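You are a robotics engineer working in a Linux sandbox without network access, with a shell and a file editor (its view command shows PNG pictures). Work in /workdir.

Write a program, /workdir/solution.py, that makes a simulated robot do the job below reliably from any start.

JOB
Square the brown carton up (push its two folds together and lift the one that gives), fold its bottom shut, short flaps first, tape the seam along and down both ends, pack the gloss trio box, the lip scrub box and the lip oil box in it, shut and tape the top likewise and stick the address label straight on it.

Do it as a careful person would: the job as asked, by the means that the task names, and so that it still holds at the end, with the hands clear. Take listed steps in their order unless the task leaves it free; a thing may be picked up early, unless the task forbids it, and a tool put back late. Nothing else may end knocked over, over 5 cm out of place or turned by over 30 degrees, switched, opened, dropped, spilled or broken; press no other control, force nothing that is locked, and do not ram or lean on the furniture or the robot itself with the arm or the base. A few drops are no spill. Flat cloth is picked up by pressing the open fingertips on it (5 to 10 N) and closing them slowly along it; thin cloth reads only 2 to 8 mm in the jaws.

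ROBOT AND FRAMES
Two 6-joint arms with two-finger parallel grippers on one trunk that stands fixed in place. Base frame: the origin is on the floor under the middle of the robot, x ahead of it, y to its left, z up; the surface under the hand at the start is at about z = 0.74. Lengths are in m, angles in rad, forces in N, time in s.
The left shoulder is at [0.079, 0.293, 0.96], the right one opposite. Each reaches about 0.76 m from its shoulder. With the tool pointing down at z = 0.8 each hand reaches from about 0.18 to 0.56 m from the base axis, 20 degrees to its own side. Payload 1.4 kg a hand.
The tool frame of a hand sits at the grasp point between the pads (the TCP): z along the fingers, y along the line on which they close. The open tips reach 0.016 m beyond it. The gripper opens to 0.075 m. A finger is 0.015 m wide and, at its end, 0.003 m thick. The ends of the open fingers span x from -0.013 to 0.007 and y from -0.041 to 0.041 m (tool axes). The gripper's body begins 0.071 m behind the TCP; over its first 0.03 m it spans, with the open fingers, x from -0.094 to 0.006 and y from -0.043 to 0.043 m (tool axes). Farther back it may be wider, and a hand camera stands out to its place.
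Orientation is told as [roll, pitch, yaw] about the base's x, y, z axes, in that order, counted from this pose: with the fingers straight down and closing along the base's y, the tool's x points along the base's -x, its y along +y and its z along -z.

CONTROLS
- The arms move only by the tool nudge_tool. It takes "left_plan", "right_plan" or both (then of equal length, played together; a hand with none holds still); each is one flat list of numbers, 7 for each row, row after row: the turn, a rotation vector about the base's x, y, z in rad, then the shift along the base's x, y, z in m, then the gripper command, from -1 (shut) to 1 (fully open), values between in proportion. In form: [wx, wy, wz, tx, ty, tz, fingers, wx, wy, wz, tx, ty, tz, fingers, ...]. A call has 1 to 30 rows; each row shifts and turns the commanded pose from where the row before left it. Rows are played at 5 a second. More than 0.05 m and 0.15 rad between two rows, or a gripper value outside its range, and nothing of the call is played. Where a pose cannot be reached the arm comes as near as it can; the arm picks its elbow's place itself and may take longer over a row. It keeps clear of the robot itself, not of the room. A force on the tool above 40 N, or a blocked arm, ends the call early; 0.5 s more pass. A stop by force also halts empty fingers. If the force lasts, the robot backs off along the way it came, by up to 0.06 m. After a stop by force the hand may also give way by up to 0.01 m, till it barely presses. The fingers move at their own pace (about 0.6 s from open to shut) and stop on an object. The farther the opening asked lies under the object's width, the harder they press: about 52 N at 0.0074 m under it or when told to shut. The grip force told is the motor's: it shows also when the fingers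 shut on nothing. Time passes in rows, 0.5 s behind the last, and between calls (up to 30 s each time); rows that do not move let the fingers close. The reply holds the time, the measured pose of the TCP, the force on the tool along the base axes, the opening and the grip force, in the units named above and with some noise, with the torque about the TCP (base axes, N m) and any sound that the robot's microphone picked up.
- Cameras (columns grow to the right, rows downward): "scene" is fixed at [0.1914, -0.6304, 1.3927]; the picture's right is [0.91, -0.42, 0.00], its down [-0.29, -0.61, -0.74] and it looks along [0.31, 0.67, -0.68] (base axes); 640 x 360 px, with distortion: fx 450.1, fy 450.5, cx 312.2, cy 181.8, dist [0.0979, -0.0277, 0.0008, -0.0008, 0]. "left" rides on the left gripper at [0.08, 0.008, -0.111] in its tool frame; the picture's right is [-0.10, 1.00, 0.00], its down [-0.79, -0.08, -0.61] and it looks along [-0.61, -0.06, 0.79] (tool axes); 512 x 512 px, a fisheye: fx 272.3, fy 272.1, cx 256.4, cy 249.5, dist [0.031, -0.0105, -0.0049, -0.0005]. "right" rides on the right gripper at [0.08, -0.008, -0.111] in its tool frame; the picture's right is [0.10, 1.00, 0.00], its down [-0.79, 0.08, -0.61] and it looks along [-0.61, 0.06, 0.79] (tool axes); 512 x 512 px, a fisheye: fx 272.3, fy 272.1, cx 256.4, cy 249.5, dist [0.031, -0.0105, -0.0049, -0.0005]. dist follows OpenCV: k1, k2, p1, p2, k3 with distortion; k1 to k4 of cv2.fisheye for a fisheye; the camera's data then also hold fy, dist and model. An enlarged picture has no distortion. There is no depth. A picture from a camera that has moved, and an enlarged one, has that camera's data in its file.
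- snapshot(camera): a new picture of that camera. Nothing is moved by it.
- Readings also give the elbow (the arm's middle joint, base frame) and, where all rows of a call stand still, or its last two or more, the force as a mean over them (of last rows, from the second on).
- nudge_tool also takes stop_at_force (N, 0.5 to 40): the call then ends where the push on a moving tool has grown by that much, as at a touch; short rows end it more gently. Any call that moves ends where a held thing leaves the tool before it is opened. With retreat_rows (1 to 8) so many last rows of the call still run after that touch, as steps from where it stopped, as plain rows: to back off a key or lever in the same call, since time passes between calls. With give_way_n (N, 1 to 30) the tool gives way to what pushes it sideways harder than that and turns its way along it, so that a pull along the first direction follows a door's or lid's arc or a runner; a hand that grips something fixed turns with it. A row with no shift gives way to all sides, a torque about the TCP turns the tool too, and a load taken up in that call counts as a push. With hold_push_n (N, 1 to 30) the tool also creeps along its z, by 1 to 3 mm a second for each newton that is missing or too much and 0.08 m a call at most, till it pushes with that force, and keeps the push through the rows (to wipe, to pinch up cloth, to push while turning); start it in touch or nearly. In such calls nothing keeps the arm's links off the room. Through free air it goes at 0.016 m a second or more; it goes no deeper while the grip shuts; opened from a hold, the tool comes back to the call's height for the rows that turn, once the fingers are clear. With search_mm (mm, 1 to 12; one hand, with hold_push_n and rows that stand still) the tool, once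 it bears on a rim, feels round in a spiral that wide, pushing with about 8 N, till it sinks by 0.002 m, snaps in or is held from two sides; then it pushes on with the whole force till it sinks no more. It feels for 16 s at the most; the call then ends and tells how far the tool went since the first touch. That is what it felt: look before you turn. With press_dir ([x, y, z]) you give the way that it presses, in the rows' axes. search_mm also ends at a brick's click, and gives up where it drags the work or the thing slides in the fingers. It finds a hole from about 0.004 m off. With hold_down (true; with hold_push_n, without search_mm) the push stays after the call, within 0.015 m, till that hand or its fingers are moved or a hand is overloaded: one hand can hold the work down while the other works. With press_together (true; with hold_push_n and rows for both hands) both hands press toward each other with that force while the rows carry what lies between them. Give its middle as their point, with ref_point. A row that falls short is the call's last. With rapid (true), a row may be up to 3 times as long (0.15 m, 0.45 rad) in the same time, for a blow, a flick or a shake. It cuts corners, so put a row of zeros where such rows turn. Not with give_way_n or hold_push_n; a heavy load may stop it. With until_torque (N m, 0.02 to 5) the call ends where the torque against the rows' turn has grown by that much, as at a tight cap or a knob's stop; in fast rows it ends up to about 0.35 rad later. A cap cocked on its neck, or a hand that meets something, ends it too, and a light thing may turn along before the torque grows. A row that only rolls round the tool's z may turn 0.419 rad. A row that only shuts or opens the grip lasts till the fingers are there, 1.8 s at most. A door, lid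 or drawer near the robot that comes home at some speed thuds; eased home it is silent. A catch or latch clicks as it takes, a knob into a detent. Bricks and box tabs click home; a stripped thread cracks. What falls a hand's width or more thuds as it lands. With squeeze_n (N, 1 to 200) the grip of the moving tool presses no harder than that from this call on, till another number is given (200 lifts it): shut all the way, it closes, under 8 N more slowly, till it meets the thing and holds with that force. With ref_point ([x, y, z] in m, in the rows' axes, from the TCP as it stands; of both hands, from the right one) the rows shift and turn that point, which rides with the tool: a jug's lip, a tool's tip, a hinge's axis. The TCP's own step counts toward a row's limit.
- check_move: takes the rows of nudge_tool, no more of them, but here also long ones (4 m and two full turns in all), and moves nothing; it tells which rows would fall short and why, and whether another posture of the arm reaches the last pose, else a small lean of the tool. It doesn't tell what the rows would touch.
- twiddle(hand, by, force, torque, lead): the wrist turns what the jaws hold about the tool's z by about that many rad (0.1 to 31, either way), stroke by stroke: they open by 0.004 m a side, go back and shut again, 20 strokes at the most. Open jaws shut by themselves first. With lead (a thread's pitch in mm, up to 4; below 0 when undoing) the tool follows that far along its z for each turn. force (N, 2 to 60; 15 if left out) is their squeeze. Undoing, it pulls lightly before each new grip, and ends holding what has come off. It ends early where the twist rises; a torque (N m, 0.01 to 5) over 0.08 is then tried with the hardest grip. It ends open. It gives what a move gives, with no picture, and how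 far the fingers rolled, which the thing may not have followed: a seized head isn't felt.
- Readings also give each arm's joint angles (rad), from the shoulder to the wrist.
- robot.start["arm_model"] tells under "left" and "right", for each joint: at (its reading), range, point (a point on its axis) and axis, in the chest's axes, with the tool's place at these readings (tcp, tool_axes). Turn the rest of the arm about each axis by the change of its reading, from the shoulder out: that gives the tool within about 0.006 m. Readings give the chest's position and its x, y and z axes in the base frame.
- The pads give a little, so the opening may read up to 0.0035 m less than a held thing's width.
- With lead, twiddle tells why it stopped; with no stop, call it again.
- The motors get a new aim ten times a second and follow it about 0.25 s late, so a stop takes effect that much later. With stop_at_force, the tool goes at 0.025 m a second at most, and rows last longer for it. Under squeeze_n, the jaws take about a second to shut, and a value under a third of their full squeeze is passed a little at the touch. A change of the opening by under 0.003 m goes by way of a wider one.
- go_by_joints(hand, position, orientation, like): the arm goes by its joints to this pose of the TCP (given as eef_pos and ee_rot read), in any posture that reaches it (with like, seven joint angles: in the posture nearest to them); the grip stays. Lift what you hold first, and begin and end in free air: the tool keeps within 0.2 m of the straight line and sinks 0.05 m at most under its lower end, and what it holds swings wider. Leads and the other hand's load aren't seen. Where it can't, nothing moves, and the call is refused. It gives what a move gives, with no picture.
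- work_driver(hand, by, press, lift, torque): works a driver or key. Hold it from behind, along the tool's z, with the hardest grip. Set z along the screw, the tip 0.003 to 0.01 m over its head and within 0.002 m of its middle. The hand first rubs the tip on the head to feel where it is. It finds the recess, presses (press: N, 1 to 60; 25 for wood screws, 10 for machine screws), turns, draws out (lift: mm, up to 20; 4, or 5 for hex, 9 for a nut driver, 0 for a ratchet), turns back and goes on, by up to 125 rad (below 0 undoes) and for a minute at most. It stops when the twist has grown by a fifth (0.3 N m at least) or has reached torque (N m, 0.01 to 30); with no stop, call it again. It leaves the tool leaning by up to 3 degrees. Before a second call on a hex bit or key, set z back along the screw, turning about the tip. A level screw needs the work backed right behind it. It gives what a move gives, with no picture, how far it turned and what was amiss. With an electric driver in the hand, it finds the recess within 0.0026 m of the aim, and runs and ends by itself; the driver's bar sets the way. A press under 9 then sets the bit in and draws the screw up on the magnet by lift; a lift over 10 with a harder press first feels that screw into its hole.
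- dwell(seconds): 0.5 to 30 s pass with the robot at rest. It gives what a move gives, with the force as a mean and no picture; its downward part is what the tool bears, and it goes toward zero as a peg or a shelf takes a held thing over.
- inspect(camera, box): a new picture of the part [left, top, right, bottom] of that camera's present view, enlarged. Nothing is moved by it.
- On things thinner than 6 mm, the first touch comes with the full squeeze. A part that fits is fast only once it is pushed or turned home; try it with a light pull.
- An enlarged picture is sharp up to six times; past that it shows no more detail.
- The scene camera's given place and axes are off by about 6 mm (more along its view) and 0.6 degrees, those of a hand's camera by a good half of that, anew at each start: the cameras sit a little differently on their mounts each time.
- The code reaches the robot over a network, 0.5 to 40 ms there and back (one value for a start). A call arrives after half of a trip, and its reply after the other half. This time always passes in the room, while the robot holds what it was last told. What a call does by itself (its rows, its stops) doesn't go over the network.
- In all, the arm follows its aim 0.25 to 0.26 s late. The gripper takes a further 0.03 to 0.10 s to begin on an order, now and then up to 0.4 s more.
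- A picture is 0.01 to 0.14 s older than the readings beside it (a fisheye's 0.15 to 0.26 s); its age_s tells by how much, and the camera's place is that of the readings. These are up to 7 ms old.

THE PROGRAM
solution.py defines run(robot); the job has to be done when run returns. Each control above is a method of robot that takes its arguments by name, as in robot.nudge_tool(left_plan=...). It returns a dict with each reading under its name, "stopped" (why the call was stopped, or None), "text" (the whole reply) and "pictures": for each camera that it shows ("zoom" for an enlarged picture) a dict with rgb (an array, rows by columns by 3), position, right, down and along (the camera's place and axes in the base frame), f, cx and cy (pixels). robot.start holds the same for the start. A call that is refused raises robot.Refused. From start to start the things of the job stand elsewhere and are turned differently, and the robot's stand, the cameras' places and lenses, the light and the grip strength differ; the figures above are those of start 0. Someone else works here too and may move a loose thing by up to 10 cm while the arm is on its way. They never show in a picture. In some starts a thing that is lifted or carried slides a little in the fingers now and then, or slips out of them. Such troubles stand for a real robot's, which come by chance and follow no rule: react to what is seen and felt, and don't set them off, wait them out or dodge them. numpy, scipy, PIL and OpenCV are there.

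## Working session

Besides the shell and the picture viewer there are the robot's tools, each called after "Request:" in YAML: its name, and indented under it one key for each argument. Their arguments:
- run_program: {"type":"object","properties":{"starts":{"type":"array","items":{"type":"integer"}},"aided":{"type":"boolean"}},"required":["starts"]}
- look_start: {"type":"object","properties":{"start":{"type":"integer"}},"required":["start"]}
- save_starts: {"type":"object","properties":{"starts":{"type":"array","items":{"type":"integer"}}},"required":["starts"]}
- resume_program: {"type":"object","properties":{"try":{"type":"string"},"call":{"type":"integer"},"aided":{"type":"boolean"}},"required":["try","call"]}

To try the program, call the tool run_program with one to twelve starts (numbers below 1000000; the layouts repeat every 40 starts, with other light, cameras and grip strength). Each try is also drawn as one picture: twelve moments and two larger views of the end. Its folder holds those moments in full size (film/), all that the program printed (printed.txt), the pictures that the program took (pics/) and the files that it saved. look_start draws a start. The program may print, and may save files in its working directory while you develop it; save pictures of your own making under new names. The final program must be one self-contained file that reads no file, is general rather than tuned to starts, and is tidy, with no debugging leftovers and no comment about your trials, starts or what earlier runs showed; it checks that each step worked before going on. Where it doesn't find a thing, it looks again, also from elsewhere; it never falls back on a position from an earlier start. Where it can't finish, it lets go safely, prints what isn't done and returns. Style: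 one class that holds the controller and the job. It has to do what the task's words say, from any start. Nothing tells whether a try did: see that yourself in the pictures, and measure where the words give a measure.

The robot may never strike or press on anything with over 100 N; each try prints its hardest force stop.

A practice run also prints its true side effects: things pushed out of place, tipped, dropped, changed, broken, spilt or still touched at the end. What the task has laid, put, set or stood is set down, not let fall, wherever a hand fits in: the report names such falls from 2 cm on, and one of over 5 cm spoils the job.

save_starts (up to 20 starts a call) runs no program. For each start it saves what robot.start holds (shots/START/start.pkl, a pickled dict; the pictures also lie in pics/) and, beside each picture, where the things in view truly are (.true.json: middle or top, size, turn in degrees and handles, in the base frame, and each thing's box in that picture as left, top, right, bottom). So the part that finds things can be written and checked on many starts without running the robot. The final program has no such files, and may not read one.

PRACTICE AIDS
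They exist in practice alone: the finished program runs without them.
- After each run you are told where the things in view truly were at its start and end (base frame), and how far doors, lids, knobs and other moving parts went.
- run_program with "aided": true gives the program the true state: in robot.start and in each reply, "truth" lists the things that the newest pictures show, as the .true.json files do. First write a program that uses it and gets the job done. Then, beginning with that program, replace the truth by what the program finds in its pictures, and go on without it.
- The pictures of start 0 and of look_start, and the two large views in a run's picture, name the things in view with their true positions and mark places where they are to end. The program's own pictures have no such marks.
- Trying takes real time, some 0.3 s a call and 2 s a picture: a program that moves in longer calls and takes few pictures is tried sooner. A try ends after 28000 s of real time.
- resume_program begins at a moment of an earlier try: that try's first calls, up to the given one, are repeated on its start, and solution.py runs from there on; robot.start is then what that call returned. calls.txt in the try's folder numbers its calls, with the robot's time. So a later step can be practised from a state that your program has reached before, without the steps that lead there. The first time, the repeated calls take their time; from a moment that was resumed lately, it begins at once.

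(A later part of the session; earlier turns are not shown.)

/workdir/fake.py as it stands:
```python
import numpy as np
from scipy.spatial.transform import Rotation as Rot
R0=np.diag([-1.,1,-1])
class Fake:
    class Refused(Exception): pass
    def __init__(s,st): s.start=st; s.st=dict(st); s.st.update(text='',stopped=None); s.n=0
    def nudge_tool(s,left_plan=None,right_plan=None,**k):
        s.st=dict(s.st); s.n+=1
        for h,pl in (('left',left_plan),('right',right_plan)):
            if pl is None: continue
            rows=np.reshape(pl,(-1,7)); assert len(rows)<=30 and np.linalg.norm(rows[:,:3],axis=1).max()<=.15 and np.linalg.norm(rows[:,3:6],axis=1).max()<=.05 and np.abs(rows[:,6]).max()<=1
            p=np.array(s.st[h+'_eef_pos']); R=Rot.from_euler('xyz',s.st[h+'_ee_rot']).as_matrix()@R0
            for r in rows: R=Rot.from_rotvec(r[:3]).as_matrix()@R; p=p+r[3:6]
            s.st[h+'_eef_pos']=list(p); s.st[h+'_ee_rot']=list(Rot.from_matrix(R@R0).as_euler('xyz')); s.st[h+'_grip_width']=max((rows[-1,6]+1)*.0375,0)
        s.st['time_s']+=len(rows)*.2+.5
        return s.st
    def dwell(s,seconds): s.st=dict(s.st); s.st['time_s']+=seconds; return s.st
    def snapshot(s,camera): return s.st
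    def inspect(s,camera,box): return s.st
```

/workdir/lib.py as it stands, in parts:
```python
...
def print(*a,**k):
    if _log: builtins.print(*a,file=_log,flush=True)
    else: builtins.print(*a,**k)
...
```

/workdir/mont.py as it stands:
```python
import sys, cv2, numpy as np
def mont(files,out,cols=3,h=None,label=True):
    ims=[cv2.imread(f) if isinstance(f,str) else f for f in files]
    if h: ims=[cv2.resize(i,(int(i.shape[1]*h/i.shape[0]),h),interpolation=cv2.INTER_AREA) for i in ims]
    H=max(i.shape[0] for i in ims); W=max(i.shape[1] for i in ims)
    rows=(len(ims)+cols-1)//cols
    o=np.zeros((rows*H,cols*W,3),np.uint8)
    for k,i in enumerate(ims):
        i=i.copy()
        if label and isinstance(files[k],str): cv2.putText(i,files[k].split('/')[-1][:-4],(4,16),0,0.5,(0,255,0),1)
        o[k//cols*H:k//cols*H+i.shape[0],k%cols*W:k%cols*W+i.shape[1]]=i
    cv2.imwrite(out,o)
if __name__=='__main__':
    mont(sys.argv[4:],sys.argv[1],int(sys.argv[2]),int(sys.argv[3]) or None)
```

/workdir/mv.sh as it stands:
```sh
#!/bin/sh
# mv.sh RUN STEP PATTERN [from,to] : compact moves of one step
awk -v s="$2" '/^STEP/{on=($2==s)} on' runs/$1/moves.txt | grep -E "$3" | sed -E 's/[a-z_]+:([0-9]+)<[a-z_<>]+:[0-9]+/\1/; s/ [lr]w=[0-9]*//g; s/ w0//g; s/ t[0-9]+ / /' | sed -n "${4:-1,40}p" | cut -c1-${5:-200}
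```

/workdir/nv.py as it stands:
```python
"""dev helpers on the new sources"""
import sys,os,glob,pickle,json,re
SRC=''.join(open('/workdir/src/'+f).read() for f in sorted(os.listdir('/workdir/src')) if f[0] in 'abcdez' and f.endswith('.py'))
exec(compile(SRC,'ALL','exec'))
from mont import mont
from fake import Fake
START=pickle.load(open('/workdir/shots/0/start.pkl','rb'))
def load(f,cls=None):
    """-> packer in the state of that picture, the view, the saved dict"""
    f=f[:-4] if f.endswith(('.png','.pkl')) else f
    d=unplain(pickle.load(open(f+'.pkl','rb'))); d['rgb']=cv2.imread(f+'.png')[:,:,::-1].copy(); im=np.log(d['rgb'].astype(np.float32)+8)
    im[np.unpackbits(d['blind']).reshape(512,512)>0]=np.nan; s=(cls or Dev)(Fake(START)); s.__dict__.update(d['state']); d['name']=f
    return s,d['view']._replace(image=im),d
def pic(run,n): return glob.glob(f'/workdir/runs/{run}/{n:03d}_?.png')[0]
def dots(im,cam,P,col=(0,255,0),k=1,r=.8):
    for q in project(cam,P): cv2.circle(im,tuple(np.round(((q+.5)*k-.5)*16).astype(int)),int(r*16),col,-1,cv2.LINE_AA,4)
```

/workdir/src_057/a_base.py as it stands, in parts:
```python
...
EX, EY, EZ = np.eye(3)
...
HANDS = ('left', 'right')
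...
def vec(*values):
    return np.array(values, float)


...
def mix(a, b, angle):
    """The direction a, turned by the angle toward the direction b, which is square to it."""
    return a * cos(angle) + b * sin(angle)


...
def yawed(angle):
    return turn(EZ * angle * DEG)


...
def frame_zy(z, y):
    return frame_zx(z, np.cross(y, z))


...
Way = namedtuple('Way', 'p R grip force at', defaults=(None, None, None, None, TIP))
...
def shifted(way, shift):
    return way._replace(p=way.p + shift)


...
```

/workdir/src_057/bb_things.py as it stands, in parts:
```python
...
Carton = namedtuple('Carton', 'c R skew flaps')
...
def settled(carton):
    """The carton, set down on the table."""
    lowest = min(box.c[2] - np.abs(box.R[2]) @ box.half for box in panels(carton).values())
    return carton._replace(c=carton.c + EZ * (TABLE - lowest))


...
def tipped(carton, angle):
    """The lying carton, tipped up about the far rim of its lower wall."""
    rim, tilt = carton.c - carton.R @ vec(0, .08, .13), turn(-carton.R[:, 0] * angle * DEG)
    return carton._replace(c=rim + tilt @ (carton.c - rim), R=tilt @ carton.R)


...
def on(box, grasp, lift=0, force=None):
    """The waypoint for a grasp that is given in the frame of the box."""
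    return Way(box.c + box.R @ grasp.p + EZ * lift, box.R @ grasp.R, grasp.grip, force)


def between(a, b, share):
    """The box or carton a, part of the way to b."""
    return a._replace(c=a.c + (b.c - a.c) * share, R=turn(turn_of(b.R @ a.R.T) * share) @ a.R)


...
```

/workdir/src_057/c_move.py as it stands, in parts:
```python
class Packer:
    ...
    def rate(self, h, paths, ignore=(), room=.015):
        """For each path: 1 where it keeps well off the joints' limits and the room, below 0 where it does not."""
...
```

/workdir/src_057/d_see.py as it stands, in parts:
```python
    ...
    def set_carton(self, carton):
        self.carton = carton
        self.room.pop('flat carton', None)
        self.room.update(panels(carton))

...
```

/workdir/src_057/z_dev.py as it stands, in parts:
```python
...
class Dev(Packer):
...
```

```bash
cd /workdir; for s in 220 222 219 217; do echo $s; ./mv.sh 057_start$s 2 "^[0-9]+ t[0-9]+ square:15(4[5-9]|5)" 1,8 200 | sed 's/ q[-0-9,]*//g; s/ off[0-9/]*//g'; done; grep -n "self.wait(7)" solution.py
```

```text
220
160 1545 l:386,27,758 lag6,8,-8 F-2,2,-1 r:401,-169,908 lag-2,-16,6 F-5,-2,5 bw=71
161 1546 l:387,150,944 lag1,1,-1 F0,-2,-3 bw=72
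162 1547 r:397,-99,868 lag-1,17,-9 F-3,-10,12 bw=45
164 1549 r:401,-262,959 lag0,0,-1 F-1,2,-3 bw=100
222
159 1545 l:405,76,754 lag4,6,-7 F0,2,0 r:415,-119,910 lag-5,-18,2 F-4,-2,7 bw=73
160 1546 l:408,196,940 lag0,2,0 F0,-1,-4 bw=74
161 1547 r:412,-45,870 lag-2,11,-12 F-5,-8,11 bw=45
163 1549 r:413,-214,959 lag-3,1,-3 F-1,1,-2 bw=88
219
157 1545 l:355,73,756 lag2,6,-8 F0,1,0 r:361,-126,911 lag-5,-15,4 F-3,-4,5 bw=72
158 1546 l:357,193,942 lag1,1,-1 F0,0,-3 bw=73
159 1547 r:364,-54,871 lag-8,16,-10 F-4,-10,10 bw=45
161 1549 r:358,-222,961 lag-2,4,-2 F-1,1,-4 bw=97
217
143 1545 l:422,65,758 lag2,7,-9 F0,2,0 r:426,-134,899 lag0,-14,14 F-6,-5,1 bw=69
144 1546 l:420,186,946 lag2,1,-3 F0,0,-3 bw=72
145 1547 r:420,-42,838 lag6,-4,20 F-7,-6,1 bw=49
147 1549 r:426,-224,956 lag1,0,0 F0,1,-2 bw=95
1548:        self.wait(7)
```

```bash
cd /workdir; cat > t52.py <<'EOF'
from nv import *
s=Dev(Fake(START)); s.mount={}
AL=eval(os.environ.get('AL','(0,-.045,.045)')); LE=eval(os.environ.get('LE','(0,-15,15,-30,30,-45,45,-60,60)')); TI=eval(os.environ.get('TI','(20,30,40)'))
def pinches():
    return [Way(vec(a,.0815,.112),frame_zy(mix(-EZ,EX,l),EY*f),.4) for a,l,f in product(AL,LE,(1,-1))]
for yaw in (-90,-100):
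  print('yaw',yaw,' y=',*[f'{y:7.2f}' for y in np.arange(.02,-.19,-.04)])
  for x in (.33,.35,.37,.39,.41,.44):
    row=[]
    for y in np.arange(.02,-.19,-.04):
        start=settled(Carton(vec(x,y,0),yawed(yaw)@np.c_[EX,EZ,-EY],0,np.zeros((2,4)))); s.set_carton(start)
        goal=settled(start._replace(c=vec(.38,-.02,0),R=yawed(-90))); paths=[]
        for tilt in TI:
            tilts=[tipped(start,tilt*k) for k in (0,.5,1)]; stages=[settled(between(tilts[-1],goal,k)) for k in np.linspace(0,1,6)]
            for grasp in pinches():
                first,*up=[on(st,grasp)._replace(R=tilts[-1].R@grasp.R) for st in tilts]
                paths.append([shifted(first,start.R[:,2]*.032),first,*up,*[on(st,grasp,.01) for st in stages],on(goal,grasp,.05)])
        sc=np.array([np.minimum(s.rate(h,[w[:2] for w in paths],('arm',),.006),s.rate(h,paths,('carton','arm'))) for h in HANDS])
        k,i=np.unravel_index(sc.argmax(),sc.shape); t,a,l,f=list(product(TI,AL,LE,(1,-1)))[i]
        row.append(f"{'lr'[k]}{sc.max():5.2f}({t},{a*100:.0f},{l})")
    print(f'x={x}',*row)
EOF
python3 t52.py; AL="(0,-.04,.04,-.075,.075)" LE="(-30,30,-45,45,-60,60,-72,72)" TI="(20,35,50)" python3 t52.py
```

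```text
yaw -90  y=    0.02   -0.02   -0.06   -0.10   -0.14   -0.18
x=0.33 l 0.14(40,-4,45) r 0.14(40,4,-45) r 0.14(40,0,-45) l 0.14(40,-4,45) l 0.14(40,0,45) l 0.14(40,-4,45)
x=0.35 l 0.14(40,-4,45) r 0.14(40,4,-45) r 0.14(40,0,-45) l 0.14(40,-4,45) l 0.14(40,-4,45) l 0.14(40,-4,45)
x=0.37 l 0.19(40,-4,45) r 0.19(40,4,-45) r 0.19(40,0,-45) l 0.19(40,-4,45) l 0.19(40,-4,45) l 0.19(40,-4,45)
x=0.39 r 0.89(40,0,-45) l 0.88(40,0,45) l 0.89(40,-4,45) l 0.95(40,-4,60) l 0.98(40,-4,60) l 0.98(40,-4,60)
x=0.41 r 0.89(30,0,-45) l 0.88(30,0,45) l 0.89(40,-4,45) l 1.00(40,-4,60) l 1.00(30,-4,60) l 1.00(30,-4,60)
x=0.44 r 0.89(30,0,-45) l 0.88(30,0,45) l 0.89(30,-4,45) l 1.00(30,-4,60) l 1.00(30,-4,60) l 1.00(30,-4,60)
yaw -100  y=    0.02   -0.02   -0.06   -0.10   -0.14   -0.18
x=0.33 l 0.14(40,0,45) l 0.14(40,-4,45) l 0.14(40,-4,45) l 0.14(40,-4,45) l 0.14(40,-4,45) l 0.14(40,-4,45)
x=0.35 l 0.14(40,0,45) l 0.14(40,-4,45) l 0.14(40,-4,45) l 0.14(40,-4,45) l 0.14(40,-4,45) l 0.14(40,-4,45)
x=0.37 l 0.28(40,0,45) l 0.43(40,0,45) l 0.60(40,-4,45) l 0.78(40,-4,45) l 0.78(40,-4,45) l 0.78(40,-4,45)
x=0.39 r 0.89(40,0,-45) r 0.89(40,0,-45) l 0.88(40,0,45) l 0.89(40,-4,45) l 1.00(40,-4,60) l 1.00(40,-4,60)
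x=0.41 r 0.89(30,0,-45) r 0.89(30,0,-45) l 0.88(30,0,45) l 0.89(30,-4,45) l 1.00(30,-4,60) l 1.00(30,-4,60)
x=0.44 r 0.89(20,0,-45) r 0.89(20,0,-45) l 0.89(40,-4,45) l 1.00(40,-4,60) l 1.00(30,-4,60) l 1.00(30,-4,60)
yaw -90  y=    0.02   -0.02   -0.06   -0.10   -0.14   -0.18
x=0.33 l 0.71(50,0,45) l 0.71(50,-4,45) l 0.71(50,-8,45) l 0.71(50,-8,45) l 0.71(50,-8,45) l 0.71(50,-8,45)
x=0.35 r 0.71(50,4,-45) r 0.71(50,0,-45) l 0.71(50,-8,45) l 0.71(50,-8,45) l 0.71(50,-8,45) l 0.71(50,-8,45)
x=0.37 l 0.74(50,0,45) l 0.74(50,-4,45) l 0.74(50,-8,45) l 0.74(50,-8,45) l 0.74(50,-8,45) l 0.74(50,-8,45)
x=0.39 r 0.89(50,0,-45) l 0.89(50,-4,45) l 0.89(50,-4,45) l 1.00(50,-4,60) l 1.00(50,-4,60) l 1.00(50,-4,60)
x=0.41 r 0.89(35,0,-45) l 0.89(50,-4,45) l 0.89(35,-4,45) l 1.00(35,-4,60) l 1.00(35,-4,60) l 1.00(35,-4,60)
x=0.44 r 0.89(35,0,-45) l 0.89(50,-4,45) l 1.00(50,-4,60) l 1.00(35,-4,60) l 1.00(35,-4,60) l 1.00(20,-4,60)
yaw -100  y=    0.02   -0.02   -0.06   -0.10   -0.14   -0.18
x=0.33 r 0.71(50,0,-45) l 0.71(50,0,45) l 0.71(50,-4,45) l 0.71(50,-8,45) l 0.71(50,-8,45) l 0.71(50,-8,45)
x=0.35 r 0.71(50,0,-45) l 0.71(50,0,45) l 0.71(50,-4,45) l 0.75(50,-8,45) l 0.75(50,-8,45) l 0.75(50,-8,45)
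x=0.37 r 0.73(50,0,-45) l 0.88(50,0,45) l 0.89(50,-4,45) l 0.89(50,-4,45) l 1.00(50,-4,60) l 1.00(50,-4,60)
x=0.39 r 0.89(50,0,-45) r 0.89(50,0,-45) l 0.89(50,-4,45) l 1.00(50,-4,60) l 1.00(35,-4,60) l 1.00(35,-4,60)
x=0.41 r 0.89(35,0,-45) r 0.89(35,0,-45) l 0.89(50,-4,45) l 1.00(50,-4,60) l 1.00(35,-4,60) l 1.00(35,-4,60)
x=0.44 r 0.92(50,4,-60) l 0.89(50,-4,45) l 1.00(50,-4,60) l 1.00(35,-4,60) l 1.00(35,-4,60) l 1.00(35,-4,60)
```

```bash
cd /workdir; wc -l src/*.py; cat b.sh
```

```text
   225 src/a_base.py
   241 src/ba_vision.py
   211 src/bb_things.py
   294 src/c_move.py
   337 src/d_see.py
   799 src/e_job.py
   170 src/z_dev.py
  2277 total
#!/bin/sh
# ./b.sh final | ./b.sh LAST [RUN STEP]
cd /workdir
cat src/a_base.py src/ba_vision.py src/bb_things.py src/c_move.py src/d_see.py src/e_job.py > solution.py
[ "$1" = final ] && exit
cat src/z_dev.py >> solution.py
echo "LAST = ${1:-99}" >> solution.py
if [ -n "$2" ]; then echo "RESUME = ('$2', $3)" >> solution.py; grep "^STEP $3 " runs/$2/log.txt; else echo "RESUME = None" >> solution.py; fi
python3 -m py_compile solution.py
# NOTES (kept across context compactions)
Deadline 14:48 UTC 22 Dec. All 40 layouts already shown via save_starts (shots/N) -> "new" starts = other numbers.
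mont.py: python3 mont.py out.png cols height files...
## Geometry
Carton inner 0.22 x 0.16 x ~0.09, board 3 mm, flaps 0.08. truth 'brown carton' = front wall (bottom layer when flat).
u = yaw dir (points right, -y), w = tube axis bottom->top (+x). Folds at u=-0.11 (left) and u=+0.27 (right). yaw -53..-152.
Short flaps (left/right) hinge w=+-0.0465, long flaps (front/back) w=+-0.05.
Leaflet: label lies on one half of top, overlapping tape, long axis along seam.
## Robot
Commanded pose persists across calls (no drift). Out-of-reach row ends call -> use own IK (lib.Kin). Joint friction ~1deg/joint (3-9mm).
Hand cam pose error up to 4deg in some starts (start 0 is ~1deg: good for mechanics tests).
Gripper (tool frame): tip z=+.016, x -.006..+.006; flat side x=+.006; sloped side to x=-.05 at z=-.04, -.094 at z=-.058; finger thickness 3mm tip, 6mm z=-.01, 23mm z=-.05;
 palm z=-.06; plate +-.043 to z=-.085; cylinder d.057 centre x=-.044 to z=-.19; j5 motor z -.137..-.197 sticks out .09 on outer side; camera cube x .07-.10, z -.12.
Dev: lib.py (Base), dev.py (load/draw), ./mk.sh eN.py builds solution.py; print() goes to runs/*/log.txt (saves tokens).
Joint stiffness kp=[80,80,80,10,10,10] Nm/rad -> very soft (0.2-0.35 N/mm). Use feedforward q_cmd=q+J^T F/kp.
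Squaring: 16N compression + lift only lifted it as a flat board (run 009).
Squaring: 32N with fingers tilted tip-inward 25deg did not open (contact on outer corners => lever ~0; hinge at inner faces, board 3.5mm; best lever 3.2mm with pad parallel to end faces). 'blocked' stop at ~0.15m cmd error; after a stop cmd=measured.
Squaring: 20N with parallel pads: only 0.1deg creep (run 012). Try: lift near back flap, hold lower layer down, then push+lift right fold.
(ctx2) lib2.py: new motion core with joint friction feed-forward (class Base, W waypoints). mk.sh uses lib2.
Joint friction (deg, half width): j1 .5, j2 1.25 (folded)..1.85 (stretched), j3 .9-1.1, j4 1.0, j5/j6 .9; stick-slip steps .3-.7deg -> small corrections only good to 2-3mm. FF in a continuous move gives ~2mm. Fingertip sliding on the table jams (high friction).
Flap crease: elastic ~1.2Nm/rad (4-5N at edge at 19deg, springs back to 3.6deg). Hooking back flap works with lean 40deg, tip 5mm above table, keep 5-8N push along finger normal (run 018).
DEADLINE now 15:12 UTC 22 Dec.
SQUARING WORKS (run 019, e7.py): closed fingers, closing dir along u; left leaning out 25deg (undercut), right leaning in 8deg (overhang); 15N, lift right fold 60mm, then 25N -> opens to 25deg (limited by fold height).
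Walls spring back ~62deg (92->30, 117->52): must over-fold to ~152. Opens at 15-20N. Base.save()/states.pkl restores my controller state on resume_program; s.mem for own data.
```

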